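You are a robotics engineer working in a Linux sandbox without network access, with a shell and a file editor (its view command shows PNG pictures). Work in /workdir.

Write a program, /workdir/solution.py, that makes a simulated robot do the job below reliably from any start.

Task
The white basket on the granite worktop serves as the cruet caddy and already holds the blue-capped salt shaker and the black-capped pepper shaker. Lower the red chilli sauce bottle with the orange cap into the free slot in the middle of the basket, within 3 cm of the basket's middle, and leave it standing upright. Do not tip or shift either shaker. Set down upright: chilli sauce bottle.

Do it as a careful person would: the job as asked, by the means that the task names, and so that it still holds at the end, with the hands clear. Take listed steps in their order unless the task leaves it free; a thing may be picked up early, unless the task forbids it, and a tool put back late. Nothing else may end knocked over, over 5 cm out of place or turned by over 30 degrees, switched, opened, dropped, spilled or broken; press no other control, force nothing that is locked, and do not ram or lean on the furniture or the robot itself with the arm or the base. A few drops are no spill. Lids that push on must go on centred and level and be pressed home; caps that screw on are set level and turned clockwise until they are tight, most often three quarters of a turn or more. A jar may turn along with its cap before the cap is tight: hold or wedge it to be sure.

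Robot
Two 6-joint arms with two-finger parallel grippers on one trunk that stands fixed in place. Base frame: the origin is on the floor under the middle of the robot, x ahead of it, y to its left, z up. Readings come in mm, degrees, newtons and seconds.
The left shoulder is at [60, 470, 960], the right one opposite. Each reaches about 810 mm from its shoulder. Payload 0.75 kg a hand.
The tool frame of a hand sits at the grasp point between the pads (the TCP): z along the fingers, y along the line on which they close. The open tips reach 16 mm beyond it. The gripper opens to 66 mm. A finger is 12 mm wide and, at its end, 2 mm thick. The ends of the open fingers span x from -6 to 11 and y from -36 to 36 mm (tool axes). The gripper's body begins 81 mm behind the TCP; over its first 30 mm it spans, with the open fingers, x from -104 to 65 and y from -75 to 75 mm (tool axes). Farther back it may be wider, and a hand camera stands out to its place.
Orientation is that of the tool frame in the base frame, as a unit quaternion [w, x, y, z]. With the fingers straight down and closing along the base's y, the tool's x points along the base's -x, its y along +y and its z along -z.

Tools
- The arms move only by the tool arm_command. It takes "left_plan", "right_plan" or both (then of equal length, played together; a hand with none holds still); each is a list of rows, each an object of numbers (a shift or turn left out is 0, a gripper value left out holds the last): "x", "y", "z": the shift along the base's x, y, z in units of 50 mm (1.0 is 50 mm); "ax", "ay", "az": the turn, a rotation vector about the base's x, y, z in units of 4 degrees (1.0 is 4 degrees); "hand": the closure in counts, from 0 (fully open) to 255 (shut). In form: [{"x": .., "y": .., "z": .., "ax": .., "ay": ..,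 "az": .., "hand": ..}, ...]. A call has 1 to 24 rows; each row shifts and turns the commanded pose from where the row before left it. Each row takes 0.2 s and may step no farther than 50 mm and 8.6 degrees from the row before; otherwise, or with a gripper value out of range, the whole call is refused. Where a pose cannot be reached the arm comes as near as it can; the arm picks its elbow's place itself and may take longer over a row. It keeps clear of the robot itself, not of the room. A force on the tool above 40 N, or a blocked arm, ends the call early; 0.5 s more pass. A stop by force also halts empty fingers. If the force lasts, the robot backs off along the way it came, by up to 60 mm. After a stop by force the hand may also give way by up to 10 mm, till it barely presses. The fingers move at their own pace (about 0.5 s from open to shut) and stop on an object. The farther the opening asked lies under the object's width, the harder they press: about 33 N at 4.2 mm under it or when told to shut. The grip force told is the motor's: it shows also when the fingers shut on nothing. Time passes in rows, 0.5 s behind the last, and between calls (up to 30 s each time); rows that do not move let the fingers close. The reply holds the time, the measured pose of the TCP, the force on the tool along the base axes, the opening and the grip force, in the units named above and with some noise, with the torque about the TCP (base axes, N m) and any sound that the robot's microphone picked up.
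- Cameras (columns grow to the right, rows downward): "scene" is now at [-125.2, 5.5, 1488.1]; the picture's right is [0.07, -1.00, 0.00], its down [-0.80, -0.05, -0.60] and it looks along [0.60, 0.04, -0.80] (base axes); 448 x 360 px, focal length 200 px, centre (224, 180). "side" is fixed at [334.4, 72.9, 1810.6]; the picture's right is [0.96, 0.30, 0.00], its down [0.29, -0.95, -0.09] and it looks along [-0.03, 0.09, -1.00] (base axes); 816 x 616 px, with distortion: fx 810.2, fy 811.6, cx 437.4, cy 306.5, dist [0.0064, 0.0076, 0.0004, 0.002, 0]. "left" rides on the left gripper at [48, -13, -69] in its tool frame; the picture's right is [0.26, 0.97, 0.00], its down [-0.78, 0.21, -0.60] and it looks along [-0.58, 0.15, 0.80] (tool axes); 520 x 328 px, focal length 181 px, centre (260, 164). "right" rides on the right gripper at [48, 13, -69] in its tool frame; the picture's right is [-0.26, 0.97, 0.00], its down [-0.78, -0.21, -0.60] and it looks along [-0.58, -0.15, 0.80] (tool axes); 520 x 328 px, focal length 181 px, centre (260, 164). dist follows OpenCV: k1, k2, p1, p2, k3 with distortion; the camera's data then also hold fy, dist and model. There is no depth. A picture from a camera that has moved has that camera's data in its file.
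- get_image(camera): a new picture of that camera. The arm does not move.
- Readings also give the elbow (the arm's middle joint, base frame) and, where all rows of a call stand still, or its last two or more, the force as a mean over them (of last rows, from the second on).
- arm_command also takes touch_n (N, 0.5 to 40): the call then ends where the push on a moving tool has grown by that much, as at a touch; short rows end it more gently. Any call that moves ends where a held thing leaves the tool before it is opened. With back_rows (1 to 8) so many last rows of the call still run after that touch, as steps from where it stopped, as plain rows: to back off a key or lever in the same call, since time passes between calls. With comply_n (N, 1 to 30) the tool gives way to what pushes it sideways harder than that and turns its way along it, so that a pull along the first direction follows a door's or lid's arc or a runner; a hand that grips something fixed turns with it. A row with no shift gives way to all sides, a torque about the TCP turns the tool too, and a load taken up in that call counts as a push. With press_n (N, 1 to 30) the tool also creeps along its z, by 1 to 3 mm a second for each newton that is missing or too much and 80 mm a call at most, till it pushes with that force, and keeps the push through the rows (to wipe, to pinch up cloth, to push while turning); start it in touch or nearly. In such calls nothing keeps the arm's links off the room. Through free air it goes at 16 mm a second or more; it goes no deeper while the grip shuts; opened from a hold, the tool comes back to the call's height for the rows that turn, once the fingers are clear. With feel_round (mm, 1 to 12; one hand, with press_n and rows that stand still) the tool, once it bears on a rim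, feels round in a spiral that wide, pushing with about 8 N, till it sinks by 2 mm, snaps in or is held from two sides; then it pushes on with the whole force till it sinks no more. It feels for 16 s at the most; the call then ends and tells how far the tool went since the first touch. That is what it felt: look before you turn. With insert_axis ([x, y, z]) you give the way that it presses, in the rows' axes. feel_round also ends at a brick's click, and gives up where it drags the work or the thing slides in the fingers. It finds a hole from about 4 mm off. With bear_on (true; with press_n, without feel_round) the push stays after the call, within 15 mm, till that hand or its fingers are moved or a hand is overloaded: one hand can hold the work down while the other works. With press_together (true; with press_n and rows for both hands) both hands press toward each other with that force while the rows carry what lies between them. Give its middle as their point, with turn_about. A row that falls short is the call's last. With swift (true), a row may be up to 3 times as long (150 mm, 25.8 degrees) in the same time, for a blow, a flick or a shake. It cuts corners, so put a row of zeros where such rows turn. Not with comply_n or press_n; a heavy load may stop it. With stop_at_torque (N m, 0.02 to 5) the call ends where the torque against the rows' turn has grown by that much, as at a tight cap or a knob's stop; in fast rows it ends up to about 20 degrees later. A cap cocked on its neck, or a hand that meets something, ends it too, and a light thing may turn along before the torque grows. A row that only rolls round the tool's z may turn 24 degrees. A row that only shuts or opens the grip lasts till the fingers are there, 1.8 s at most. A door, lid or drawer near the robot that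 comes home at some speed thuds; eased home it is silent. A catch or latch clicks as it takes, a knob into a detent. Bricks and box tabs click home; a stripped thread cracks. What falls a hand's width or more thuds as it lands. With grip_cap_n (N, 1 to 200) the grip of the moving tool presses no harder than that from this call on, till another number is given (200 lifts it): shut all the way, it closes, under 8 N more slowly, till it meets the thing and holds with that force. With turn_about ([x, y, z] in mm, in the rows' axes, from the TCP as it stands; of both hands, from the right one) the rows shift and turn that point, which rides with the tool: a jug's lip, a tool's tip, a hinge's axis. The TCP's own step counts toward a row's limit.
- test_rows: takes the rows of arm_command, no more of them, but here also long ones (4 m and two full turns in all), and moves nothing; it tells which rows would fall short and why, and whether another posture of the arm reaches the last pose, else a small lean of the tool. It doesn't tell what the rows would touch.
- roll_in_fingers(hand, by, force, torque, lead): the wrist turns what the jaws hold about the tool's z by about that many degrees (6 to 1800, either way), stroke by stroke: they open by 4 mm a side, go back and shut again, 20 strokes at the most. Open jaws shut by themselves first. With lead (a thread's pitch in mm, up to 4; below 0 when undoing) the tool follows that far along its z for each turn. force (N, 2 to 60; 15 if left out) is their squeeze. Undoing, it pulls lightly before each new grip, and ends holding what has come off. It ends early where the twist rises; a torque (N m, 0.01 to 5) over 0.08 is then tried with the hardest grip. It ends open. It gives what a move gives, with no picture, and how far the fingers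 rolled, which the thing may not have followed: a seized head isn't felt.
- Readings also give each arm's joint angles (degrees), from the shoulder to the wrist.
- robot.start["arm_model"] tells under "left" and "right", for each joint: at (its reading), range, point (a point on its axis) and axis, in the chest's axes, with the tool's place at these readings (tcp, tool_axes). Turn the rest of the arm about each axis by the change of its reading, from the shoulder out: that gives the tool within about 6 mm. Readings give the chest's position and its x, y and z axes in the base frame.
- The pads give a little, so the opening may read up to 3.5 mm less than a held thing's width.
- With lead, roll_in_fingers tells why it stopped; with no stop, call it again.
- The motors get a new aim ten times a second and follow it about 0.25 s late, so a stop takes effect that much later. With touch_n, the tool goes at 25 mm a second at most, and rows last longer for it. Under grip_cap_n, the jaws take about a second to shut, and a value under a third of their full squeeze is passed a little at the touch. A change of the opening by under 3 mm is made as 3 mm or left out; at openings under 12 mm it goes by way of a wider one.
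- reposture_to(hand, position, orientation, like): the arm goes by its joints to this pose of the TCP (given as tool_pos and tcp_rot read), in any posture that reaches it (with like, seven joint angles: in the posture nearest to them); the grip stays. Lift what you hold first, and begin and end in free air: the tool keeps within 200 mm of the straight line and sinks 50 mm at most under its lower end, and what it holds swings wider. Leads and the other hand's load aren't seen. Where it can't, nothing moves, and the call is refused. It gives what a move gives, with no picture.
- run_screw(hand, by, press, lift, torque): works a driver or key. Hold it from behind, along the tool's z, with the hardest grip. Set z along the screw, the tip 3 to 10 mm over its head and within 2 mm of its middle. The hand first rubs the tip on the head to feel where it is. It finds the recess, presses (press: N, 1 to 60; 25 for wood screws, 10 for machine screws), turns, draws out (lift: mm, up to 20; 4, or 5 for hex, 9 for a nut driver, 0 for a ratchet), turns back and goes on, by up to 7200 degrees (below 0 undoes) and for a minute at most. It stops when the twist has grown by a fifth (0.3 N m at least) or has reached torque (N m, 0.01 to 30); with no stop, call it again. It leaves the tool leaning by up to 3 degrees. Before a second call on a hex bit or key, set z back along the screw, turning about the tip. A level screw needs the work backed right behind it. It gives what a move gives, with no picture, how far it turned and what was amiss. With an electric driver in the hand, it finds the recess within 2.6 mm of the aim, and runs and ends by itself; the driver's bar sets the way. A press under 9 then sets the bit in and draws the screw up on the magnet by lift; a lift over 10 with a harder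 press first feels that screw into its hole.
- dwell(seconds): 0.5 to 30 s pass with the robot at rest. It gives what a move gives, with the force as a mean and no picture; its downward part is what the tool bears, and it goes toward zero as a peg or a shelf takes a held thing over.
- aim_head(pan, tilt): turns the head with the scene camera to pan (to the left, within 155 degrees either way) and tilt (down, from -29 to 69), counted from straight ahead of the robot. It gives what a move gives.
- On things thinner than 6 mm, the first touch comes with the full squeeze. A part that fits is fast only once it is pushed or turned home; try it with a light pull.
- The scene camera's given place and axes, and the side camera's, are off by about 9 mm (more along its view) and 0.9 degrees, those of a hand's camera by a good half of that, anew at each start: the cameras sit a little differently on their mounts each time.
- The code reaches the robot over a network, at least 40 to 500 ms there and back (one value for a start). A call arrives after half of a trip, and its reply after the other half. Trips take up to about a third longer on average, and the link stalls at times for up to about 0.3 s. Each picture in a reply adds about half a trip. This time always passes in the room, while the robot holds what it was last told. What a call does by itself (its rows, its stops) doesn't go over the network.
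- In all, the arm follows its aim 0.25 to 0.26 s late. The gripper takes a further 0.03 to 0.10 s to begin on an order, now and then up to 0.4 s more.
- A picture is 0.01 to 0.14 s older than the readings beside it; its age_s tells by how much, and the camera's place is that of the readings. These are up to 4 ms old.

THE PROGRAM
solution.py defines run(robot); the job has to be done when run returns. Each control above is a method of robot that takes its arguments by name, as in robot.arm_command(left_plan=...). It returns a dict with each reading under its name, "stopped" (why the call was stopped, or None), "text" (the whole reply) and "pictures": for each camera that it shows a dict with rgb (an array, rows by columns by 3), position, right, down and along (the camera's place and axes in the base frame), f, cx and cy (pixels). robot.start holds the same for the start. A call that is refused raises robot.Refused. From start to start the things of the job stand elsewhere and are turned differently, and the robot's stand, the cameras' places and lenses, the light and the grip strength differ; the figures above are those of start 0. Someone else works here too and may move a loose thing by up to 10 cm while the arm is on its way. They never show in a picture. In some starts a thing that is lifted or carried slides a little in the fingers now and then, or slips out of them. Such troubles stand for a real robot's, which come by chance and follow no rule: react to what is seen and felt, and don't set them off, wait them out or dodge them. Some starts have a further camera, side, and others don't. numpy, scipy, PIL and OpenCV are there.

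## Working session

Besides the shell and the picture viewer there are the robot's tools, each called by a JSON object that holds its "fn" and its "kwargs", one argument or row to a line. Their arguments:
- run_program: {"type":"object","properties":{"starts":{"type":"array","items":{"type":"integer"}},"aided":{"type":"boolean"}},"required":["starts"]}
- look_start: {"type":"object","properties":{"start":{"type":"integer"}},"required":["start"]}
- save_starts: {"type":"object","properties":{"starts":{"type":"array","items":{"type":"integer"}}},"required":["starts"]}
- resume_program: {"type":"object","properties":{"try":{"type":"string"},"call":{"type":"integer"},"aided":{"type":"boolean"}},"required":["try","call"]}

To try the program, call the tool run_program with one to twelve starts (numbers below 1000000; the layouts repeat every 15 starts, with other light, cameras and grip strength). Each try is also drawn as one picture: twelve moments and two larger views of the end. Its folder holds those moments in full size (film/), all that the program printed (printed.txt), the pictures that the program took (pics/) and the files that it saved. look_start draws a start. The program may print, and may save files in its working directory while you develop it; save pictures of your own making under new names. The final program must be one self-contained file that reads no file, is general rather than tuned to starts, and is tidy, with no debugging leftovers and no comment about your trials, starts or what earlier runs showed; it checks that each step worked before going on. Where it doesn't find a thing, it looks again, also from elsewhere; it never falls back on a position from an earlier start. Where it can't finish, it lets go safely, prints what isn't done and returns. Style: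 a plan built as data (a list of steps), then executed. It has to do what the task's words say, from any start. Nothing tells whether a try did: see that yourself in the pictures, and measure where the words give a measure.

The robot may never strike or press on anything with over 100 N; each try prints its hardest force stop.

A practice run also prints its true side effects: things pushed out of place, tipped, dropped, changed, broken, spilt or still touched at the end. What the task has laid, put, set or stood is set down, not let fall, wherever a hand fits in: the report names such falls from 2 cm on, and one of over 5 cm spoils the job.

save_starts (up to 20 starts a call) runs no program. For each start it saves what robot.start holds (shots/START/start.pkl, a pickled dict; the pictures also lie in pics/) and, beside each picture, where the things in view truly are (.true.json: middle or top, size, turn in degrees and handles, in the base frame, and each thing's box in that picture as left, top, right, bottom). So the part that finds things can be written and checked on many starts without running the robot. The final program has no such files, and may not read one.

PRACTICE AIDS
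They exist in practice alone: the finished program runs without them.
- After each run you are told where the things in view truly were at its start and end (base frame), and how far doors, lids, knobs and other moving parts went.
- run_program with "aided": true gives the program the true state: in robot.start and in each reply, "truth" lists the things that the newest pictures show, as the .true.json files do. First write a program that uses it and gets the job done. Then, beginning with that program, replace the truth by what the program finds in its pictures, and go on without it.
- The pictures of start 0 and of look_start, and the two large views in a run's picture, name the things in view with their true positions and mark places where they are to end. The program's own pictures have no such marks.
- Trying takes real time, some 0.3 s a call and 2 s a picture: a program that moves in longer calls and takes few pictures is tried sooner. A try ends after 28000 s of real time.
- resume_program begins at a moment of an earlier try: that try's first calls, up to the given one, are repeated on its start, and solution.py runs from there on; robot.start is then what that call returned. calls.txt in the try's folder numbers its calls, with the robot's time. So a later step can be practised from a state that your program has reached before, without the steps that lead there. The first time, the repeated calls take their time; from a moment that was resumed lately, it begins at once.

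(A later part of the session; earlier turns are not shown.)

{"fn": "run_program", "kwargs": {
  "starts": [104,105,107,119,123,133,147,121]
}}

```text
start 104: the program ran to its end; ended at 72 s after 47 calls; force stops 0; side effects: none; picture: runs/016_start104/film.png
truly, at the start (base frame, mm): chilli sauce bottle middle [336.0, 210.0, 964.0], turned -83.0 degrees; white basket top [528.0, 145.0, 884.0], turned -90.0 degrees; salt shaker middle [528.0, 220.0, 932.0], turned -90.0 degrees; pepper shaker middle [528.0, 70.0, 932.0], turned -90.0 degrees; lid middle [336.0, 210.0, 1043.0], turned -83.0 degrees; pepper flip cap middle [526.0, 70.0, 982.0], turned to -0.0 degrees (shut 0.0, open 125.0); salt flip cap middle [526.0, 220.0, 982.0], turned to -0.0 degrees (shut 0.0, open 125.0); white basket middle [528.0, 145.0, 925.0], turned -90.0 degrees
truly, at the end (base frame, mm): chilli sauce bottle middle [529.0, 144.0, 968.0], turned -75.0 degrees; white basket top [528.0, 145.0, 884.0], turned -90.0 degrees; salt shaker middle [528.0, 220.0, 932.0], turned -90.0 degrees; pepper shaker middle [528.0, 70.0, 932.0], turned -90.0 degrees; yellow plate middle [480.0, -470.0, 895.0], turned -90.0 degrees; lemon reamer middle [480.0, -665.0, 915.0], turned -90.0 degrees; salt flip cap middle [526.0, 220.0, 982.0], turned to -0.0 degrees (shut 0.0, open 125.0); lid middle [529.0, 143.0, 1047.0], turned -75.0 degrees; tap spout middle [668.0, -289.0, 968.0], turned to 0.0 degrees (shut -25.0, open 20.0); steel scourer middle [375.0, -735.0, 896.0], turned -90.0 degrees; tap lever middle [740.0, -380.0, 997.0], turned to -0.0 degrees (shut 0.0, open 28.0); white basket middle [528.0, 145.0, 925.0], turned -90.0 degrees
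truly, parts that move: pepper flip cap turns from 0 (shut) to 125 (open) degrees: -0 at the start, -0 to -0 on the way, -0 at the end; salt flip cap turns from 0 (shut) to 125 (open) degrees: -0 at the start, -0 to -0 on the way, -0 at the end; tap spout turns from -25 (shut) to 20 (open) degrees: 0 at the start, 0 to 0 on the way, 0 at the end; tap lever turns from 0 (shut) to 28 (open) degrees: -0 at the start, -0 to -0 on the way, -0 at the end
The bottle stands upright between the shakers, 2 mm from the basket's middle.

start 105: the program ran to its end; ended at 70 s after 57 calls; force stops 0; side effects: none; picture: runs/016_start105/film.png
truly, at the start (base frame, mm): chilli sauce bottle middle [303.0, 102.0, 964.0], turned 86.0 degrees; white basket top [546.0, 195.0, 884.0], turned -90.0 degrees; salt shaker middle [546.0, 270.0, 932.0], turned -90.0 degrees; pepper shaker middle [546.0, 120.0, 932.0], turned -90.0 degrees; yellow plate middle [480.0, -420.0, 895.0], turned -90.0 degrees; lemon reamer middle [480.0, -615.0, 915.0], turned -90.0 degrees; steel scourer middle [375.0, -685.0, 896.0], turned -90.0 degrees; lid middle [303.0, 102.0, 1043.0], turned 86.0 degrees; salt flip cap middle [544.0, 270.0, 982.0], turned to -0.0 degrees (shut 0.0, open 125.0); yellow cup middle [420.0, -795.0, 905.0], turned -90.0 degrees; plate stand middle [720.0, -520.0, 948.0], turned -90.0 degrees; patterned plate middle [754.0, -520.0, 1003.0], turned -90.0 degrees; tap spout middle [668.0, -239.0, 968.0], turned to 0.0 degrees (shut -25.0, open 20.0); pepper flip cap middle [544.0, 120.0, 982.0], turned to -0.0 degrees (shut 0.0, open 125.0); tap lever middle [740.0, -330.0, 997.0], turned to -0.0 degrees (shut 0.0, open 28.0); white basket middle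 [546.0, 195.0, 925.0], turned -90.0 degrees
truly, at the end (base frame, mm): chilli sauce bottle middle [542.0, 198.0, 968.0], turned 113.0 degrees; white basket top [546.0, 195.0, 884.0], turned -90.0 degrees; salt shaker middle [546.0, 270.0, 932.0], turned -90.0 degrees; pepper shaker middle [546.0, 120.0, 932.0], turned -90.0 degrees; yellow plate middle [480.0, -420.0, 895.0], turned -90.0 degrees; lemon reamer middle [480.0, -615.0, 915.0], turned -90.0 degrees; steel scourer middle [375.0, -685.0, 896.0], turned -90.0 degrees; salt flip cap middle [544.0, 270.0, 982.0], turned to -0.0 degrees (shut 0.0, open 125.0); lid middle [542.0, 198.0, 1047.0], turned 113.0 degrees; yellow cup middle [420.0, -795.0, 905.0], turned -90.0 degrees; plate stand middle [720.0, -520.0, 948.0], turned -90.0 degrees; patterned plate middle [754.0, -520.0, 1003.0], turned -90.0 degrees; tap spout middle [668.0, -239.0, 968.0], turned to 0.0 degrees (shut -25.0, open 20.0); tap lever middle [740.0, -330.0, 997.0], turned to -0.0 degrees (shut 0.0, open 28.0); white basket middle [546.0, 195.0, 925.0], turned -90.0 degrees; pepper flip cap middle [544.0, 120.0, 982.0], turned to -0.0 degrees (shut 0.0, open 125.0)
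truly, parts that move: salt flip cap turns from 0 (shut) to 125 (open) degrees: -0 at the start, -0 to -0 on the way, -0 at the end; tap spout turns from -25 (shut) to 20 (open) degrees: 0 at the start, 0 to 0 on the way, 0 at the end; pepper flip cap turns from 0 (shut) to 125 (open) degrees: -0 at the start, -0 to -0 on the way, -0 at the end; tap lever turns from 0 (shut) to 28 (open) degrees: -0 at the start, -0 to -0 on the way, -0 at the end
The bottle stands upright between the shakers, 4 mm from the basket's middle.

start 107: the program ran to its end; ended at 55 s after 47 calls; force stops 0; side effects: none; picture: runs/016_start107/film.png
truly, at the start (base frame, mm): chilli sauce bottle middle [292.0, 188.0, 964.0], turned -12.0 degrees; white basket top [462.0, 195.0, 884.0], turned -90.0 degrees; salt shaker middle [462.0, 270.0, 932.0], turned -90.0 degrees; pepper shaker middle [462.0, 120.0, 932.0], turned -90.0 degrees; yellow plate middle [480.0, -420.0, 895.0], turned -90.0 degrees; lemon reamer middle [480.0, -615.0, 915.0], turned -90.0 degrees; steel scourer middle [375.0, -685.0, 896.0], turned -90.0 degrees; lid middle [292.0, 188.0, 1043.0], turned -12.0 degrees; salt flip cap middle [460.0, 270.0, 982.0], turned to -0.0 degrees (shut 0.0, open 125.0); white basket middle [462.0, 195.0, 925.0], turned -90.0 degrees; yellow cup middle [420.0, -795.0, 905.0], turned -90.0 degrees; plate stand middle [720.0, -520.0, 948.0], turned -90.0 degrees; patterned plate middle [754.0, -520.0, 1003.0], turned -90.0 degrees; tap spout middle [668.0, -239.0, 968.0], turned to 0.0 degrees (shut -25.0, open 20.0); tap lever middle [740.0, -330.0, 997.0], turned to -0.0 degrees (shut 0.0, open 28.0); pepper flip cap middle [460.0, 120.0, 982.0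], turned to -0.0 degrees (shut 0.0, open 125.0)
truly, at the end (base frame, mm): chilli sauce bottle middle [462.0, 195.0, 968.0], turned 4.0 degrees; white basket top [462.0, 195.0, 884.0], turned -90.0 degrees; salt shaker middle [462.0, 270.0, 932.0], turned -90.0 degrees; pepper shaker middle [462.0, 120.0, 932.0], turned -90.0 degrees; yellow plate middle [480.0, -420.0, 895.0], turned -90.0 degrees; lemon reamer middle [480.0, -615.0, 915.0], turned -90.0 degrees; steel scourer middle [375.0, -685.0, 896.0], turned -90.0 degrees; salt flip cap middle [460.0, 270.0, 982.0], turned to -0.0 degrees (shut 0.0, open 125.0); lid middle [462.0, 195.0, 1047.0], turned 4.0 degrees; yellow cup middle [420.0, -795.0, 905.0], turned -90.0 degrees; plate stand middle [720.0, -520.0, 948.0], turned -90.0 degrees; patterned plate middle [754.0, -520.0, 1003.0], turned -90.0 degrees; tap spout middle [668.0, -239.0, 968.0], turned to 0.0 degrees (shut -25.0, open 20.0); tap lever middle [740.0, -330.0, 997.0], turned to -0.0 degrees (shut 0.0, open 28.0); white basket middle [462.0, 195.0, 925.0], turned -90.0 degrees; pepper flip cap middle [460.0, 120.0, 982.0], turned to -0.0 degrees (shut 0.0, open 125.0)
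truly, parts that move: salt flip cap turns from 0 (shut) to 125 (open) degrees: -0 at the start, -0 to -0 on the way, -0 at the end; tap spout turns from -25 (shut) to 20 (open) degrees: 0 at the start, 0 to 0 on the way, 0 at the end; tap lever turns from 0 (shut) to 28 (open) degrees: -0 at the start, -0 to -0 on the way, -0 at the end; pepper flip cap turns from 0 (shut) to 125 (open) degrees: -0 at the start, -0 to -0 on the way, -0 at the end
The bottle stands upright between the shakers, 1 mm from the basket's middle.

start 119: the program ran to its end; ended at 55 s after 43 calls; force stops 0; side effects: none; picture: runs/016_start119/film.png
truly, at the start (base frame, mm): chilli sauce bottle middle [336.0, 210.0, 964.0], turned -83.0 degrees; white basket top [528.0, 145.0, 884.0], turned -90.0 degrees; salt shaker middle [528.0, 220.0, 932.0], turned -90.0 degrees; pepper shaker middle [528.0, 70.0, 932.0], turned -90.0 degrees; lid middle [336.0, 210.0, 1043.0], turned -83.0 degrees; yellow plate middle [480.0, -470.0, 895.0], turned -90.0 degrees; lemon reamer middle [480.0, -665.0, 915.0], turned -90.0 degrees; salt flip cap middle [526.0, 220.0, 982.0], turned to -0.0 degrees (shut 0.0, open 125.0); steel scourer middle [375.0, -735.0, 896.0], turned -90.0 degrees; tap spout middle [668.0, -289.0, 968.0], turned to 0.0 degrees (shut -25.0, open 20.0); tap lever middle [740.0, -380.0, 997.0], turned to -0.0 degrees (shut 0.0, open 28.0); pepper flip cap middle [526.0, 70.0, 982.0], turned to -0.0 degrees (shut 0.0, open 125.0); white basket middle [528.0, 145.0, 925.0], turned -90.0 degrees; plate stand middle [720.0, -570.0, 948.0], turned -90.0 degrees; patterned plate middle [754.0, -570.0, 1003.0], turned -90.0 degrees; yellow cup middle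 [420.0, -845.0, 905.0], turned -90.0 degrees
truly, at the end (base frame, mm): chilli sauce bottle middle [532.0, 147.0, 968.0], turned -74.0 degrees; white basket top [528.0, 145.0, 884.0], turned -90.0 degrees; salt shaker middle [528.0, 220.0, 932.0], turned -90.0 degrees; pepper shaker middle [528.0, 70.0, 932.0], turned -90.0 degrees; yellow plate middle [480.0, -470.0, 895.0], turned -90.0 degrees; lemon reamer middle [480.0, -665.0, 915.0], turned -90.0 degrees; steel scourer middle [375.0, -735.0, 896.0], turned -90.0 degrees; tap spout middle [668.0, -289.0, 968.0], turned to 0.0 degrees (shut -25.0, open 20.0); salt flip cap middle [526.0, 220.0, 982.0], turned to -0.0 degrees (shut 0.0, open 125.0); tap lever middle [740.0, -380.0, 997.0], turned to -0.0 degrees (shut 0.0, open 28.0); plate stand middle [720.0, -570.0, 948.0], turned -90.0 degrees; lid middle [532.0, 147.0, 1047.0], turned -74.0 degrees; patterned plate middle [754.0, -570.0, 1003.0], turned -90.0 degrees; yellow cup middle [420.0, -845.0, 905.0], turned -90.0 degrees; white basket middle [528.0, 145.0, 925.0], turned -90.0 degrees
truly, parts that move: salt flip cap turns from 0 (shut) to 125 (open) degrees: -0 at the start, -0 to -0 on the way, -0 at the end; tap spout turns from -25 (shut) to 20 (open) degrees: 0 at the start, 0 to 0 on the way, 0 at the end; tap lever turns from 0 (shut) to 28 (open) degrees: -0 at the start, -0 to -0 on the way, -0 at the end; pepper flip cap turns from 0 (shut) to 125 (open) degrees: -0 at the start, -0 to -0 on the way, -0 at the end
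The bottle stands upright between the shakers, 2 mm from the basket's middle.

start 123: the program ran to its end; ended at 115 s after 70 calls; force stops 0; side effects: none; picture: runs/016_start123/film.png
truly, at the start (base frame, mm): chilli sauce bottle middle [324.0, 211.0, 964.0], turned 78.0 degrees; white basket top [526.0, 145.0, 884.0], turned -90.0 degrees; salt shaker middle [526.0, 220.0, 932.0], turned -90.0 degrees; pepper shaker middle [526.0, 70.0, 932.0], turned -90.0 degrees; lid middle [324.0, 211.0, 1043.0], turned 78.0 degrees; salt flip cap middle [524.0, 220.0, 982.0], turned to -0.0 degrees (shut 0.0, open 125.0); pepper flip cap middle [524.0, 70.0, 982.0], turned to -0.0 degrees (shut 0.0, open 125.0); white basket middle [526.0, 145.0, 925.0], turned -90.0 degrees
truly, at the end (base frame, mm): chilli sauce bottle middle [524.0, 145.0, 968.0], turned 87.0 degrees; white basket top [526.0, 145.0, 884.0], turned -90.0 degrees; salt shaker middle [526.0, 220.0, 932.0], turned -90.0 degrees; pepper shaker middle [526.0, 70.0, 932.0], turned -90.0 degrees; yellow plate middle [480.0, -470.0, 895.0], turned -90.0 degrees; salt flip cap middle [524.0, 220.0, 982.0], turned to -0.0 degrees (shut 0.0, open 125.0); lemon reamer middle [480.0, -665.0, 915.0], turned -90.0 degrees; lid middle [524.0, 145.0, 1047.0], turned 87.0 degrees; tap spout middle [668.0, -289.0, 968.0], turned to 0.0 degrees (shut -25.0, open 20.0); steel scourer middle [375.0, -735.0, 896.0], turned -90.0 degrees; tap lever middle [740.0, -380.0, 997.0], turned to -0.0 degrees (shut 0.0, open 28.0); white basket middle [526.0, 145.0, 925.0], turned -90.0 degrees; pepper flip cap middle [524.0, 70.0, 982.0], turned to -0.0 degrees (shut 0.0, open 125.0); lid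 middle [745.0, 445.0, 1102.0], turned -95.0 degrees
truly, parts that move: salt flip cap turns from 0 (shut) to 125 (open) degrees: -0 at the start, -0 to -0 on the way, -0 at the end; pepper flip cap turns from 0 (shut) to 125 (open) degrees: -0 at the start, -0 to -0 on the way, -0 at the end; tap spout turns from -25 (shut) to 20 (open) degrees: 0 at the start, 0 to 0 on the way, 0 at the end; tap lever turns from 0 (shut) to 28 (open) degrees: -0 at the start, -0 to -0 on the way, -0 at the end
Couldn't carry it up to the basket: stopped in row 8 (left hand): the held thing left the tool; the commanded pose is now the measured one.
The bottle stands upright between the shakers, 2 mm from the basket's middle.

start 133: the program ran to its end; ended at 69 s after 64 calls; force stops 0; side effects: none; picture: runs/016_start133/film.png
truly, at the start (base frame, mm): chilli sauce bottle middle [385.0, 124.0, 964.0], turned 151.0 degrees; white basket top [496.0, 195.0, 884.0], turned -90.0 degrees; salt shaker middle [496.0, 270.0, 932.0], turned -90.0 degrees; pepper shaker middle [496.0, 120.0, 932.0], turned -90.0 degrees; lid middle [385.0, 124.0, 1043.0], turned 151.0 degrees; salt flip cap middle [494.0, 270.0, 982.0], turned to -0.0 degrees (shut 0.0, open 125.0); pepper flip cap middle [494.0, 120.0, 982.0], turned to -0.0 degrees (shut 0.0, open 125.0); white basket middle [496.0, 195.0, 925.0], turned -90.0 degrees; tap spout middle [668.0, -239.0, 968.0], turned to 0.0 degrees (shut -25.0, open 20.0)
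truly, at the end (base frame, mm): chilli sauce bottle middle [494.0, 194.0, 968.0], turned 165.0 degrees; white basket top [496.0, 195.0, 884.0], turned -90.0 degrees; salt shaker middle [496.0, 270.0, 932.0], turned -90.0 degrees; pepper shaker middle [496.0, 120.0, 932.0], turned -90.0 degrees; yellow plate middle [480.0, -420.0, 895.0], turned -90.0 degrees; salt flip cap middle [494.0, 270.0, 982.0], turned to -0.0 degrees (shut 0.0, open 125.0); lid middle [494.0, 194.0, 1047.0], turned 165.0 degrees; lemon reamer middle [480.0, -615.0, 915.0], turned -90.0 degrees; steel scourer middle [375.0, -685.0, 896.0], turned -90.0 degrees; white basket middle [496.0, 195.0, 925.0], turned -90.0 degrees; pepper flip cap middle [494.0, 120.0, 982.0], turned to -0.0 degrees (shut 0.0, open 125.0); tap spout middle [668.0, -239.0, 968.0], turned to 0.0 degrees (shut -25.0, open 20.0); tap lever middle [740.0, -330.0, 997.0], turned to -0.0 degrees (shut 0.0, open 28.0)
truly, parts that move: salt flip cap turns from 0 (shut) to 125 (open) degrees: -0 at the start, -0 to -0 on the way, -0 at the end; pepper flip cap turns from 0 (shut) to 125 (open) degrees: -0 at the start, -0 to -0 on the way, -0 at the end; tap spout turns from -25 (shut) to 20 (open) degrees: 0 at the start, 0 to 0 on the way, 0 at the end; tap lever turns from 0 (shut) to 28 (open) degrees: -0 at the start, -0 to -0 on the way, -0 at the end
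The bottle stands upright between the shakers, 3 mm from the basket's middle.

start 147: the program ran to its end; ended at 50 s after 42 calls; force stops 0; side effects: none; picture: runs/016_start147/film.png
truly, at the start (base frame, mm): chilli sauce bottle middle [292.0, 236.0, 964.0], turned -67.0 degrees; white basket top [539.0, 245.0, 884.0], turned -90.0 degrees; salt shaker middle [539.0, 320.0, 932.0], turned -90.0 degrees; pepper shaker middle [539.0, 170.0, 932.0], turned -90.0 degrees; lemon reamer middle [480.0, -565.0, 915.0], turned -90.0 degrees; yellow plate middle [480.0, -370.0, 895.0], turned -90.0 degrees; lid middle [292.0, 236.0, 1043.0], turned -67.0 degrees; steel scourer middle [375.0, -635.0, 896.0], turned -90.0 degrees; salt flip cap middle [537.0, 320.0, 982.0], turned to -0.0 degrees (shut 0.0, open 125.0); yellow cup middle [420.0, -745.0, 905.0], turned -90.0 degrees; plate stand middle [720.0, -470.0, 948.0], turned -90.0 degrees; white basket middle [539.0, 245.0, 925.0], turned -90.0 degrees; patterned plate middle [754.0, -470.0, 1003.0], turned -90.0 degrees; pepper flip cap middle [537.0, 170.0, 982.0], turned to -0.0 degrees (shut 0.0, open 125.0); vinegar bottle middle [565.0, -815.0, 1004.0], turned -110.0 degrees; tap lever middle [740.0, -280.0, 997.0], turned to -0.0 degrees (shut 0.0, open 28.0)
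truly, at the end (base frame, mm): chilli sauce bottle middle [544.0, 246.0, 968.0], turned -47.0 degrees; white basket top [539.0, 245.0, 884.0], turned -90.0 degrees; salt shaker middle [539.0, 320.0, 932.0], turned -90.0 degrees; pepper shaker middle [539.0, 170.0, 932.0], turned -90.0 degrees; lemon reamer middle [480.0, -565.0, 915.0], turned -90.0 degrees; yellow plate middle [480.0, -370.0, 895.0], turned -90.0 degrees; steel scourer middle [375.0, -635.0, 896.0], turned -90.0 degrees; yellow cup middle [420.0, -745.0, 905.0], turned -90.0 degrees; lid middle [544.0, 246.0, 1047.0], turned -47.0 degrees; salt flip cap middle [537.0, 320.0, 982.0], turned to -0.0 degrees (shut 0.0, open 125.0); plate stand middle [720.0, -470.0, 948.0], turned -90.0 degrees; patterned plate middle [754.0, -470.0, 1003.0], turned -90.0 degrees; vinegar bottle middle [565.0, -815.0, 1004.0], turned -110.0 degrees; pepper flip cap middle [537.0, 170.0, 982.0], turned to -0.0 degrees (shut 0.0, open 125.0); tap lever middle [740.0, -280.0, 997.0], turned to -0.0 degrees (shut 0.0, open 28.0); tap spout middle [668.0, -189.0, 968.0], turned to 0.0 degrees (shut -25.0, open 20.0)
truly, parts that move: salt flip cap turns from 0 (shut) to 125 (open) degrees: -0 at the start, -0 to -0 on the way, -0 at the end; pepper flip cap turns from 0 (shut) to 125 (open) degrees: -0 at the start, -0 to -0 on the way, -0 at the end; tap lever turns from 0 (shut) to 28 (open) degrees: -0 at the start, -0 to -0 on the way, -0 at the end; tap spout turns from -25 (shut) to 20 (open) degrees: 0 at the start, 0 to 0 on the way, 0 at the end
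The bottle stands upright between the shakers, 3 mm from the basket's middle.

start 121: the program ran to its end; ended at 65 s after 59 calls; force stops 0; side effects: none; picture: runs/016_start121/film.png
truly, at the start (base frame, mm): chilli sauce bottle middle [392.0, 198.0, 964.0], turned 59.0 degrees; white basket top [563.0, 145.0, 884.0], turned -90.0 degrees; salt shaker middle [563.0, 220.0, 932.0], turned -90.0 degrees; pepper shaker middle [563.0, 70.0, 932.0], turned -90.0 degrees; lid middle [392.0, 198.0, 1043.0], turned 59.0 degrees; yellow plate middle [530.0, -470.0, 895.0], turned -90.0 degrees; lemon reamer middle [530.0, -665.0, 915.0], turned -90.0 degrees; steel scourer middle [425.0, -735.0, 896.0], turned -90.0 degrees; salt flip cap middle [561.0, 220.0, 982.0], turned to -0.0 degrees (shut 0.0, open 125.0); pepper flip cap middle [561.0, 70.0, 982.0], turned to -0.0 degrees (shut 0.0, open 125.0); white basket middle [563.0, 145.0, 925.0], turned -90.0 degrees; tap spout middle [718.0, -289.0, 968.0], turned to 0.0 degrees (shut -25.0, open 20.0); yellow cup middle [470.0, -845.0, 905.0], turned -90.0 degrees; tap lever middle [790.0, -380.0, 997.0], turned to -0.0 degrees (shut 0.0, open 28.0); plate stand middle [770.0, -570.0, 948.0], turned -90.0 degrees; patterned plate middle [804.0, -570.0, 1003.0], turned -90.0 degrees
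truly, at the end (base frame, mm): chilli sauce bottle middle [566.0, 146.0, 968.0], turned 66.0 degrees; white basket top [563.0, 145.0, 884.0], turned -90.0 degrees; salt shaker middle [563.0, 220.0, 932.0], turned -90.0 degrees; pepper shaker middle [563.0, 70.0, 932.0], turned -90.0 degrees; yellow plate middle [530.0, -470.0, 895.0], turned -90.0 degrees; lemon reamer middle [530.0, -665.0, 915.0], turned -90.0 degrees; steel scourer middle [425.0, -735.0, 896.0], turned -90.0 degrees; tap spout middle [718.0, -289.0, 968.0], turned to 0.0 degrees (shut -25.0, open 20.0); salt flip cap middle [561.0, 220.0, 982.0], turned to -0.0 degrees (shut 0.0, open 125.0); lid middle [566.0, 146.0, 1047.0], turned 66.0 degrees; yellow cup middle [470.0, -845.0, 905.0], turned -90.0 degrees; tap lever middle [790.0, -380.0, 997.0], turned to -0.0 degrees (shut 0.0, open 28.0); plate stand middle [770.0, -570.0, 948.0], turned -90.0 degrees; patterned plate middle [804.0, -570.0, 1003.0], turned -90.0 degrees
truly, parts that move: salt flip cap turns from 0 (shut) to 125 (open) degrees: -0 at the start, -0 to -0 on the way, -0 at the end; pepper flip cap turns from 0 (shut) to 125 (open) degrees: -0 at the start, -0 to -0 on the way, -0 at the end; tap spout turns from -25 (shut) to 20 (open) degrees: 0 at the start, 0 to 0 on the way, 0 at the end; tap lever turns from 0 (shut) to 28 (open) degrees: -0 at the start, -0 to -0 on the way, -0 at the end
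The bottle stands upright between the shakers, 2 mm from the basket's middle.
```

```bash
cd /workdir/dev; ls; cat part_motion.py
```

```text
build.sh
bundle.py
camoff.pkl
common.py
dev_tail.py
fing.py
fing2.py
m.png
m_crop.png
m_left.png
m_scene.png
m_side.png
old_motion_006.py
old_motion_015.py
ov.py
part_motion.py
part_vision.py
prof.py
show.py
show2.py
t_align.py
t_bask.py
t_clear.py
t_drops.py
t_fin.py
t_force.py
t_hand.out
t_hand.py
t_l2.py
t_lean.py
t_moved.py
t_ov.py
t_scene.py
t_slide.py
t_view.py
t_wrong.py
vis0.py
x_moved.py
x_pad.py
x_reach.py
x_topple.py


# ---------------------------------------------------------------- the arm

SHOULDER = np.array([60.0, 470.0, 960.0])
HAND_LENGTH = 200.0  # from the wrist to the grasp point
WRIST_REACH = 552.0  # farther out, the joints' friction reads as a force that stops the arm
WRIST_NEAREST = 70.0  # to the upright axis through the shoulder
WRIST_ROLL = 163.0  # either way
ROW_KEYS = ("x", "y", "z", "ax", "ay", "az")
ROW_UNITS = np.array([50.0, 50.0, 50.0, 4.0, 4.0, 4.0])
ROW_SECONDS = 0.2
MOST_ROWS = 24
OPEN, SHUT = 0, 255

# Points on the outside of the open hand in tool axes: its fingers, its camera and its body.
HAND_POINTS = np.vstack([*np.linspace(grid([-6, 11], [-36, 36], [16]), grid([-36, 28], [-75, 75], [-81]), 9),
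                         grid([30, 65], [-35, 10], [-55]), grid([-104, -50, 10, 65], [-75, 0, 75], [-81])])


class Setback(Exception):
    """A step didn't work out; the job begins again with a fresh look."""


def read_pose(reading, hand):
    w, x, y, z = reading[f"{hand}_tcp_rot"]
    return Pose(np.array(reading[f"{hand}_tool_pos"], float), Rotation.from_quat([x, y, z, w]).as_matrix())


def change_between(start, target):
    rotation = Rotation.from_matrix(target.axes @ start.axes.T).as_rotvec(degrees=True)
    return np.r_[target.origin - start.origin, rotation]


def eased_rows(change, speed):
    """Rows that make this shift and turn, at a mean speed in mm/s, and then come to rest."""
    count = max(np.linalg.norm(change[:3]) / (speed * ROW_SECONDS), np.linalg.norm(change[3:]) / 5, 1)
    shares = -np.diff(np.cos(np.linspace(0, np.pi, int(np.ceil(count)) + 1))) / 2
    return [dict(zip(ROW_KEYS, (share * change / ROW_UNITS).tolist())) for share in shares] + [{}]


def heading_to(point):
    return unit(level(point - SHOULDER))


def hand_at(point, pitch):
    """The hand at a point, facing away from the shoulder and down by pitch, closing sideways."""
    heading = heading_to(point)
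    z = heading * np.cos(np.radians(pitch)) - UP * np.sin(np.radians(pitch))
    y = np.cross(UP, heading)
    return Pose(point, np.c_[np.cross(y, z), y, z])


def pitch_of(direction, axis=UP):
    """How far a direction points down from the plane across an axis."""
    return angle_between(direction, axis) - 90


def out_of_reach(pose):
    """By how much the wrist would lie outside the arm's range."""
    wrist = pose.origin - HAND_LENGTH * pose.z - SHOULDER
    return max(np.linalg.norm(wrist) - WRIST_REACH, WRIST_NEAREST - wrist @ heading_to(pose.origin), 0.0)


def raised(pose, height):
    """The pose at this height or above, drawn in or out as far as the arm's range needs."""
    pose = pose.shifted(max(height - pose.origin[2], 0) * UP)
    shifts = sorted(span(200, 10), key=abs)
    return min((pose.shifted(shift * heading_to(pose.origin)) for shift in shifts), key=out_of_reach)


class Arm:
    """The left arm, with the cameras.

    The hand's true turn and height differ from their readings. Both are learnt from the
    standing bottle, and all poses here are corrected for them.
    """

    def __init__(self, robot):
        self.robot = robot
        self.reading = robot.start
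        self.askew = np.eye(3)  # in axes that turn with the shoulder
        self.higher = 0.0
        picture = robot.start["pictures"]["left"]
        self.nominal_mount = read_pose(robot.start, "left").inverse().times(camera_pose(picture))
        self.mount = self.nominal_mount
        self.finger_pictures = []
        self.learn_mount(picture)

    def askew_at(self, point):
        axes = hand_at(point, 0).axes
        return axes @ self.askew @ axes.T

    @property
    def tool(self):
        pose = read_pose(self.reading, "left")
        return Pose(pose.origin + self.higher * UP, self.askew_at(pose.origin) @ pose.axes)

    @property
    def opening(self):
        return self.reading["left_opening"]

    def facing_out(self, axes, point):
        """These axes, turned about the upright until the wrist bends in the arm's own plane."""
        _, y, z = axes.T @ self.askew_at(point)
        facing = level(z) if abs(z[2]) < 0.9 else np.cross(y, UP)
        return turn(swing(facing, heading_to(point))) @ axes

    def play(self, rows, hand="left"):
        """Plays rows; returns why they were stopped, or None."""
        for first in range(0, len(rows), MOST_ROWS):
            self.reading = self.robot.arm_command(**{f"{hand}_plan": rows[first:first + MOST_ROWS]})
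            if self.reading["stopped"]:
                break
        return self.reading["stopped"]

    def move(self, target, within, speed=110.0, tries=3):
        """Goes straight to a pose, and makes up for what the soft joints leave undone."""
        for _ in range(tries):
            change = change_between(self.tool, target)
            if np.linalg.norm(change[:3]) < within and np.linalg.norm(change[3:]) < max(1.5, within / 3):
                return
            stopped = self.play(eased_rows(change, speed))
            if stopped:
                raise Setback(stopped)
        missed = np.linalg.norm(target.origin - self.tool.origin)
        if missed > within + 20:
            raise Setback(f"the hand stays {missed:.0f} mm short of its aim")

    def turn_to(self, target):
        """Makes a wide turn in free air by the joints, which keeps the wrist from flipping over."""
        start = self.tool
        if np.linalg.norm(change_between(start, target)[3:]) < 60 and self.reading["left_joint angles"][5] > 0:
            return
        halfway = hand_at((start.origin + target.origin) / 2, (pitch_of(start.z) + pitch_of(target.z)) / 2)
        for pose in (halfway, target):
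            axes = self.facing_out(pose.axes, pose.origin) if pitch_of(pose.z) < 60 else pose.axes
            x, y, z, w = Rotation.from_matrix(self.askew_at(pose.origin).T @ axes).as_quat().tolist()
            with suppress(self.robot.Refused):
                self.reading = self.robot.reposture_to(
                    hand="left", position=(pose.origin - self.higher * UP).tolist(), orientation=[w, x, y, z],
                    like=[*self.reading["left_joint angles"][:4], 0, pitch_of(pose.z) - 10, 0])
                if self.reading["stopped"]:
                    raise Setback(self.reading["stopped"])

    def grip(self, closure):
        self.play([{"hand": closure}, {}, {}])

    def aim_head(self, pan, tilt):
        self.reading = self.robot.aim_head(pan=pan, tilt=tilt)

    def picture(self, camera):
        return self.robot.get_image(camera=camera)["pictures"][camera]

    def learn_mount(self, picture):
        if self.opening > 64 and len(self.finger_pictures) < 5:
            self.finger_pictures.append(picture)
            if len(self.finger_pictures) >= 3:
                self.mount = calibrate_mount(self.finger_pictures, self.nominal_mount, self.opening) or self.mount

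    def hand_view(self):
        picture = self.picture("left")
        self.learn_mount(picture)
        return View(picture, self.tool.times(self.mount))

    def learn_from_standing(self, bottle, floor):
        """Corrects the hand's pose so that this bottle stands upright on the floor; returns it so."""
        in_hand = self.tool.inverse().times(bottle)
        self.askew = turn(swing(bottle.z, UP) @ hand_at(self.tool.origin, 0).axes) @ self.askew
        self.higher += floor - bottle_point(self.tool.times(in_hand), 0)[2]
        return self.tool.times(in_hand)


# ---------------------------------------------------------------- what is known

PARK = hand_at(np.array([300.0, 400.0, 1170.0]), 45)
OVERLOOK = hand_at(np.array([330.0, 280.0, 1150.0]), 80)
RIGHT_PARK = np.array([330.0, -400.0, 1130.0])
HEAD_AIMS = ((15, 45), (28, 40), (2, 52), (15, 33))
CLEAR_HEIGHT = 1115.0  # for an empty hand over everything on the worktop
CARRY_HEIGHT = SHAKER_TOP + 28  # for the bottle's foot, over the basket
LOW_CARRY_HEIGHT = WORKTOP + 35  # and over the bare worktop
BEFORE_SLOT = BASKET_HALF[1] + 75  # from the basket's middle to where the bottle is raised over the rim
HELD_OPENINGS = (20.0, 52.0)
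SUPPORTED = 22.0  # a foot that sinks no more and seems no higher than this over its floor is down
STANDING, TOPPLED, LYING = 12.0, 25.0, 72.0  # leans
FLATTEST_PITCH = -11.0  # flatter, the wrist would meet the worktop as the bottle is set down
GRIP_PITCHES = (40, 45, 35, 50, 30, 25, 20, 15)  # for a standing bottle, the best first
LOOKING_PITCHES = (50, 68)  # steep enough for the hand camera to see the whole bottle

# At what height on its axis the bottle is taken, and how far past the axis the grasp point goes.
Grip = namedtuple("Grip", "height depth")
STANDING_GRIP, LEANING_GRIP, LYING_GRIP = Grip(158.0, 7.0), Grip(161.0, 3.0), Grip(95.0, -7.0)


class Job:
    """What is known so far."""

    def __init__(self, robot):
        self.arm = Arm(robot)
        self.bottle = None
        self.basket = None
        self.surveyed = None  # the bottle's middle in the picture that gave the basket's pose
        self.doubts = {0: 0.0, 35: 0.15, 55: 0.15, 90: 0.1}  # against each lean that a far view may suggest
        self.supposed_lean = 0
        self.grip = STANDING_GRIP
        self.axes = None  # of the hand for the grip, before it rolls about its fingers
        self.roll = 0.0
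        self.in_hand = None  # the held bottle's pose in the tool frame
        self.stand = None  # a free place on the worktop: where the bottle last stood

    @property
    def held(self):
        return self.arm.tool.times(self.in_hand)

    @property
    def foot(self):
        return bottle_point(self.held, 0)

    def is_holding(self):
        return self.in_hand is not None and HELD_OPENINGS[0] < self.arm.opening < HELD_OPENINGS[1]

    def slot(self, height):
        return at_height(self.basket.origin, height)


# ---------------------------------------------------------------- looking

def clear_view(job):
    arm = job.arm
    right = read_pose(arm.reading, "right").origin
    if right[1] > RIGHT_PARK[1] + 100:
        for shift in (max(RIGHT_PARK[2] - right[2], 0) * UP, level(RIGHT_PARK - right)):
            if arm.play(eased_rows(np.r_[shift, 0, 0, 0], 120), hand="right"):
                raise Setback("the right arm can't get out of the way")
    let_go(job)
    if arm.tool.origin[2] < CLEAR_HEIGHT:
        arm.move(raised(arm.tool, CLEAR_HEIGHT + 15), 15)
    arm.turn_to(PARK)
    arm.move(PARK, 25)


def far_views(job):
    """Views of the whole worktop, one after another."""
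    arm = job.arm
    for aim in HEAD_AIMS:
        arm.aim_head(*aim)
        yield View(arm.picture("scene"))
    if "side" in arm.robot.start["pictures"]:
        yield View(arm.picture("side"))
    if not job.is_holding():
        arm.move(OVERLOOK, 25)
        yield arm.hand_view()


def see_both(job, doubts):
    """The poses of the bottle and the basket from one picture, and the lean that explains it best."""
    for view in far_views(job):
        basket = find_basket(view)
        if basket:
            sightings = {lean: bottle_resting(view, lean) for lean in doubts}
            lean = max(doubts, key=lambda lean: sightings[lean].score - doubts[lean])
            sighting = sightings[lean]
            if sighting.is_sure and is_in_basket(basket, sighting.pose.origin):
                sighting = bottle_resting(view, lean, BASKET_FLOOR)
            if sighting.is_sure:
                return sighting.pose, basket, lean
    raise Setback("the bottle and the basket with its shakers aren't both to be seen")


def survey(job):
    job.bottle, job.basket, job.supposed_lean = see_both(job, job.doubts)
    job.surveyed = job.bottle.origin
    job.arm.hand_view()


def see_slot(job):
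    """Places the basket relative to the held bottle; False unless a picture shows them both."""
    for view in far_views(job):
        basket, sighting = find_basket(view), bottle_level_with(view, job.held, 45)
        if basket and sighting.is_sure:
            job.basket = basket.shifted(level(job.held.origin - sighting.pose.origin))
            return True
    return False


# ---------------------------------------------------------------- taking the bottle

def roll_across(axes, bottle):
    """The turn about the fingers after which they close across the bottle."""
    x, y, _ = np.cross(bottle.z, axes[:, 2]) @ axes
    return float(np.degrees(np.arctan2(-x, y)))


def intrusion(hand, basket):
    """How far the open hand would reach into the room of the basket and the shakers, with a margin."""
    room = np.r_[BASKET_HALF + 12, SHAKER_TOP - WORKTOP + 6]
    return max((room - np.abs(in_basket_axes(basket, hand.place(HAND_POINTS)))).min(1).max(), 0.0)


def ways_to_take(job, point):
    """The hand's axes to choose from: from the side for a standing bottle, else from above."""
    if job.grip is STANDING_GRIP:
        return [hand_at(point, pitch).axes for pitch in GRIP_PITCHES]
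    along = unit(level(job.bottle.z))
    tilts = grid(span(22, 11), span(30, 10)) @ np.array([along, np.cross(UP, along)])
    return [turn(tilt) @ hand_at(point, 90).axes for tilt in sorted(tilts, key=np.linalg.norm)]


def choose_grip(job):
    """Chooses the grip that keeps the hand off the basket and the whole way in reach."""
    lean = lean_of(job.bottle)
    job.grip = STANDING_GRIP if lean < TOPPLED else LEANING_GRIP if lean < LYING else LYING_GRIP
    if job.stand is None or lean < STANDING and not is_in_basket(job.basket, job.surveyed):
        job.stand = at_height(job.surveyed, WORKTOP)
    goals = [job.stand, job.basket.origin] if job.grip is STANDING_GRIP else [job.stand]
    point = bottle_point(job.bottle, job.grip.height)

    def strain(axes):
        hand = Pose(point + job.grip.depth * axes[:, 2], axes @ turn([0, 0, roll_across(axes, job.bottle)]))
        pitch = pitch_of(hand.z, job.bottle.z)
        carried = [hand_at(at_height(goal, CARRY_HEIGHT + job.grip.height), pitch) for goal in goals]
        too_far = max(map(out_of_reach, [hand, hand.shifted(-60 * hand.z), *carried]))
        return pitch < FLATTEST_PITCH, too_far + 2 * intrusion(hand, job.basket)

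    job.axes = min(ways_to_take(job, point), key=strain)
    if out_of_reach(Pose(point, job.axes)) > 45:
        raise Setback("the bottle is out of reach")
    job.roll = roll_across(job.axes, job.bottle)


def grip_pose(job, short):
    """The hand's pose for the grip, or so far short of it."""
    point = bottle_point(job.bottle, job.grip.height)
    roll = job.roll + (roll_across(job.axes, job.bottle) - job.roll + 180) % 360 - 180
    axes = job.axes @ turn([0, 0, np.clip(roll, -WRIST_ROLL, WRIST_ROLL)])
    if job.grip is STANDING_GRIP:
        axes = job.arm.facing_out(axes, point)
    return Pose(point + (job.grip.depth - short) * axes[:, 2], axes)


def see_bottle(job, within):
    """Looks at the bottle with the hand camera; it has to be this near to where it is expected."""
    sighting = bottle_close_by(job.arm.hand_view(), job.bottle, within)
    if not sighting.is_sure:
        raise Setback("the bottle isn't where it was")
    shift = bottle_point(sighting.pose, job.grip.height) - bottle_point(job.bottle, job.grip.height)
    if np.linalg.norm(shift) > 1.5 * within or angle_between(sighting.pose.z, job.bottle.z) > TOPPLED:
        raise Setback("the bottle has moved")
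    job.bottle = sighting.pose
    if lean_of(job.bottle) < STANDING:
        if job.grip is not STANDING_GRIP:
            raise Setback("the bottle stands after all")
        floor = BASKET_FLOOR if is_in_basket(job.basket, job.surveyed) else WORKTOP
        job.bottle = job.arm.learn_from_standing(job.bottle, floor)


def look_closely(job, short, search):
    """Brings the hand over the bottle and checks what the far view has shown."""
    poses = [grip_pose(job, 0)]
    if job.grip is STANDING_GRIP:
        poses = [hand_at(poses[0].origin, pitch) for pitch in LOOKING_PITCHES]
    for pose in poses:
        pose = raised(pose.shifted(-short * pose.z), CLEAR_HEIGHT)
        job.arm.turn_to(raised(pose, CLEAR_HEIGHT + 25))
        job.arm.move(pose, 20, tries=2)
        with suppress(Setback):
            return see_bottle(job, search)
    job.doubts[job.supposed_lean] += 0.1
    raise Setback("the bottle isn't as the far view has shown it")


def approach(job, short, search, within):
    """Brings the open hand to the grip or short of it, steered by the hand camera."""
    for _ in range(4):
        job.arm.move(grip_pose(job, short), within, speed=50, tries=2)
        see_bottle(job, search)
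        missed = np.linalg.norm(grip_pose(job, short).origin - job.arm.tool.origin)
        if missed < 1.5 * within:
            return
    if missed > 2 * within:
        raise Setback(f"the hand stays {missed:.0f} mm off its way to the bottle")


def check_hold(job):
    """Makes sure that the bottle is still held, and sees how it sits in the fingers."""
    if not job.is_holding():
        raise Setback("the bottle isn't in the fingers")
    sighting = bottle_close_by(job.arm.hand_view(), job.held, 15)
    if sighting.is_sure:
        job.in_hand = job.arm.tool.inverse().times(sighting.pose)


def take_hold(job):
    job.basket = job.basket.shifted(level(job.bottle.origin - job.surveyed))
    if np.linalg.norm(level(job.stand - job.surveyed)) < 1:
        job.stand = at_height(job.bottle.origin, WORKTOP)
    job.in_hand = job.arm.tool.inverse().times(job.bottle)
    job.arm.grip(SHUT)
    check_hold(job)


# ---------------------------------------------------------------- carrying and setting down

def carry_pose(job, foot):
    """The hand's pose that holds the bottle upright with its foot at this point."""
    axes = job.arm.facing_out(turn(swing(job.held.z, UP)) @ job.arm.tool.axes, foot)
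    return Pose(foot - axes @ bottle_point(job.in_hand, 0), axes)


def carry(job, foot, within, speed=60):
    job.arm.move(carry_pose(job, foot), within, speed)
    check_hold(job)


def lift_off(job):
    carry(job, at_height(job.foot, max(job.foot[2], LOW_CARRY_HEIGHT)), 12)


def carry_before_slot(job):
    """Carries the bottle low to the middle of the basket's long side, if the way there is seen to be free."""
    if not see_slot(job):
        return
    across = in_basket_axes(job.basket, job.foot)[1]
    if abs(across) > BASKET_HALF[1] + 2 * BOTTLE_RADIUS:
        place = job.basket.origin + np.copysign(BEFORE_SLOT, across) * job.basket.axes[:, 1]
        carry(job, at_height(place, LOW_CARRY_HEIGHT), 15)
        job.stand = place


def lift(job):
    """Lifts the bottle higher than the shakers; one that was toppled is then turned upright."""
    arm = job.arm
    if lean_of(job.held) < TOPPLED:
        carry(job, at_height(job.foot, CARRY_HEIGHT), 10)
        return
    arm.move(raised(arm.tool, CARRY_HEIGHT + job.grip.height + 10), 20, speed=60)
    check_hold(job)
    arm.turn_to(carry_pose(job, at_height(job.stand, CARRY_HEIGHT + 25)))
    check_hold(job)


def carry_over_slot(job):
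    carry(job, job.slot(CARRY_HEIGHT), 12)


def line_up(job, within):
    """Brings the bottle's foot over the basket's middle."""
    for _ in range(5):
        if not see_slot(job):
            carry(job, at_height(job.stand, CARRY_HEIGHT), 25)
            if not see_slot(job):
                raise Setback("the basket isn't to be seen")
        missed = np.linalg.norm(level(job.basket.origin - job.foot))
        if missed < within:
            return
        carry(job, job.slot(CARRY_HEIGHT), 8)
    if missed > 2 * within:
        raise Setback(f"the bottle stays {missed:.0f} mm off the slot")


def lower(job, over_floor, within):
    """Lowers the bottle into the slot, and sees once more where the middle lies."""
    carry(job, job.slot(BASKET_FLOOR + over_floor), 15, speed=45)
    see_slot(job)
    missed = np.linalg.norm(level(job.basket.origin - job.foot))
    if missed > within:
        raise Setback(f"the bottle hangs {missed:.0f} mm off the middle")


def stand_at(job, place):
    """Lowers the held bottle, slowly at the end, until its foot is at this place and sinks no more.

    Friction in the joints swamps the force reading, so the height tells when it is down.
    """
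    if job.foot[2] > place[2] + 60:
        carry(job, place + 45 * UP, 15, speed=45)
    unanswered = 0.0
    while unanswered < 45:
        before = job.foot[2]
        change = change_between(job.arm.tool, carry_pose(job, place - 6 * UP))
        change[2] = np.clip(change[2], -30, -6)
        job.arm.play(eased_rows(change, 20))
        check_hold(job)
        sunk, height = before - job.foot[2], job.foot[2] - place[2]
        unanswered += -change[2] - sunk
        if sunk < 2 and height < 7 or height < -20:
            return
    if height > SUPPORTED:
        raise Setback(f"the bottle is held up {height:.0f} mm too high")


def set_down(job):
    stand_at(job, job.slot(BASKET_FLOOR))


def stand_aside(job):
    """Stands a bottle that is still held on the worktop."""
    if not job.is_holding():
        return
    check_hold(job)
    if np.linalg.norm(level(job.stand - job.foot)) > 25 or lean_of(job.held) > STANDING:
        lift(job)
        carry(job, at_height(job.stand, CARRY_HEIGHT), 15)
    stand_at(job, job.stand)


def let_go(job):
    if job.is_holding():
        if job.foot[2] > BASKET_FLOOR + SUPPORTED:
            raise Setback("the bottle would fall")
        job.bottle = job.held
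    if job.arm.opening < 64:
        job.arm.grip(OPEN)
    job.in_hand = None
    if job.arm.opening < 60:
        raise Setback("the fingers don't open")


def withdraw(job, by):
    """Draws the hand back along its fingers, unless it is high up anyway."""
    tool = job.arm.tool
    if tool.origin[2] < CLEAR_HEIGHT - 20:
        job.arm.move(raised(tool.shifted(-by * tool.z), tool.origin[2] + 40), 20, speed=70)


def check_upright(job, lean):
    sighting = bottle_close_by(job.arm.hand_view(), job.bottle, 30)
    if not sighting.is_sure or lean_of(sighting.pose) > lean:
        raise Setback("the bottle doesn't stand upright where it was set down")


def check_centred(job, within):
    bottle, basket, _ = see_both(job, {0: 0.0})
    missed = np.linalg.norm(level(bottle.origin - basket.origin))
    if missed > within:
        raise Setback(f"the bottle stands {missed:.0f} mm from the basket's middle")
    print(f"The bottle stands upright between the shakers, {missed:.0f} mm from the basket's middle.")


# ---------------------------------------------------------------- the plan

Step = namedtuple("Step", "name action settings", defaults=[{}])

TAKE = [
    Step("clear the view", clear_view),
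    Step("find the bottle and the basket", survey),
    Step("choose the grip", choose_grip),
    Step("look at the bottle closely", look_closely, dict(short=110, search=45)),
    Step("come close to it", approach, dict(short=60, search=24, within=7)),
    Step("put the fingers round it", approach, dict(short=0, search=15, within=2.5)),
    Step("grip it", take_hold),
]

PLACE = [
    Step("lift it off", lift_off),
    Step("carry it up to the basket", carry_before_slot),
    Step("lift it over the rim", lift),
    Step("carry it over the slot", carry_over_slot),
    Step("line it up with the slot", line_up, dict(within=9)),
    Step("lower it between the shakers", lower, dict(over_floor=50, within=22)),
    Step("set it down", set_down),
    Step("let go", let_go),
    Step("withdraw the hand", withdraw, dict(by=100)),
    Step("check that it stands upright", check_upright, dict(lean=6)),
    Step("take the hand clear", clear_view),
    Step("check that it stands in the middle", check_centred, dict(within=20)),
]

# After a setback, and for a bottle that was taken up toppled; it is then taken afresh.
SET_ASIDE = [
    Step("stand the bottle on the worktop", stand_aside),
    Step("let go", let_go),
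    Step("withdraw the hand", withdraw, dict(by=100)),
]

ATTEMPTS = 10
SET_ASIDE_ATTEMPTS = 4


def attempt(job, step):
    """Does one step; tells whether it worked."""
    try:
        step.action(job, **step.settings)
        return True
    except (Setback, job.arm.robot.Refused) as trouble:
        print(f"Couldn't {step.name}: {trouble}.")
        return False


def follow(job, plan):
    """Does the steps of a plan until one fails; tells whether all worked."""
    return all(attempt(job, step) for step in plan)


def run(robot):
    job = Job(robot)
    for _ in range(ATTEMPTS):
        if follow(job, TAKE) and job.grip is STANDING_GRIP and follow(job, PLACE):
            return
        for _ in range(SET_ASIDE_ATTEMPTS):
            if follow(job, SET_ASIDE):
                break
    attempt(job, TAKE[0])
    print("Not done: the bottle isn't known to stand upright in the middle of the basket.")
```

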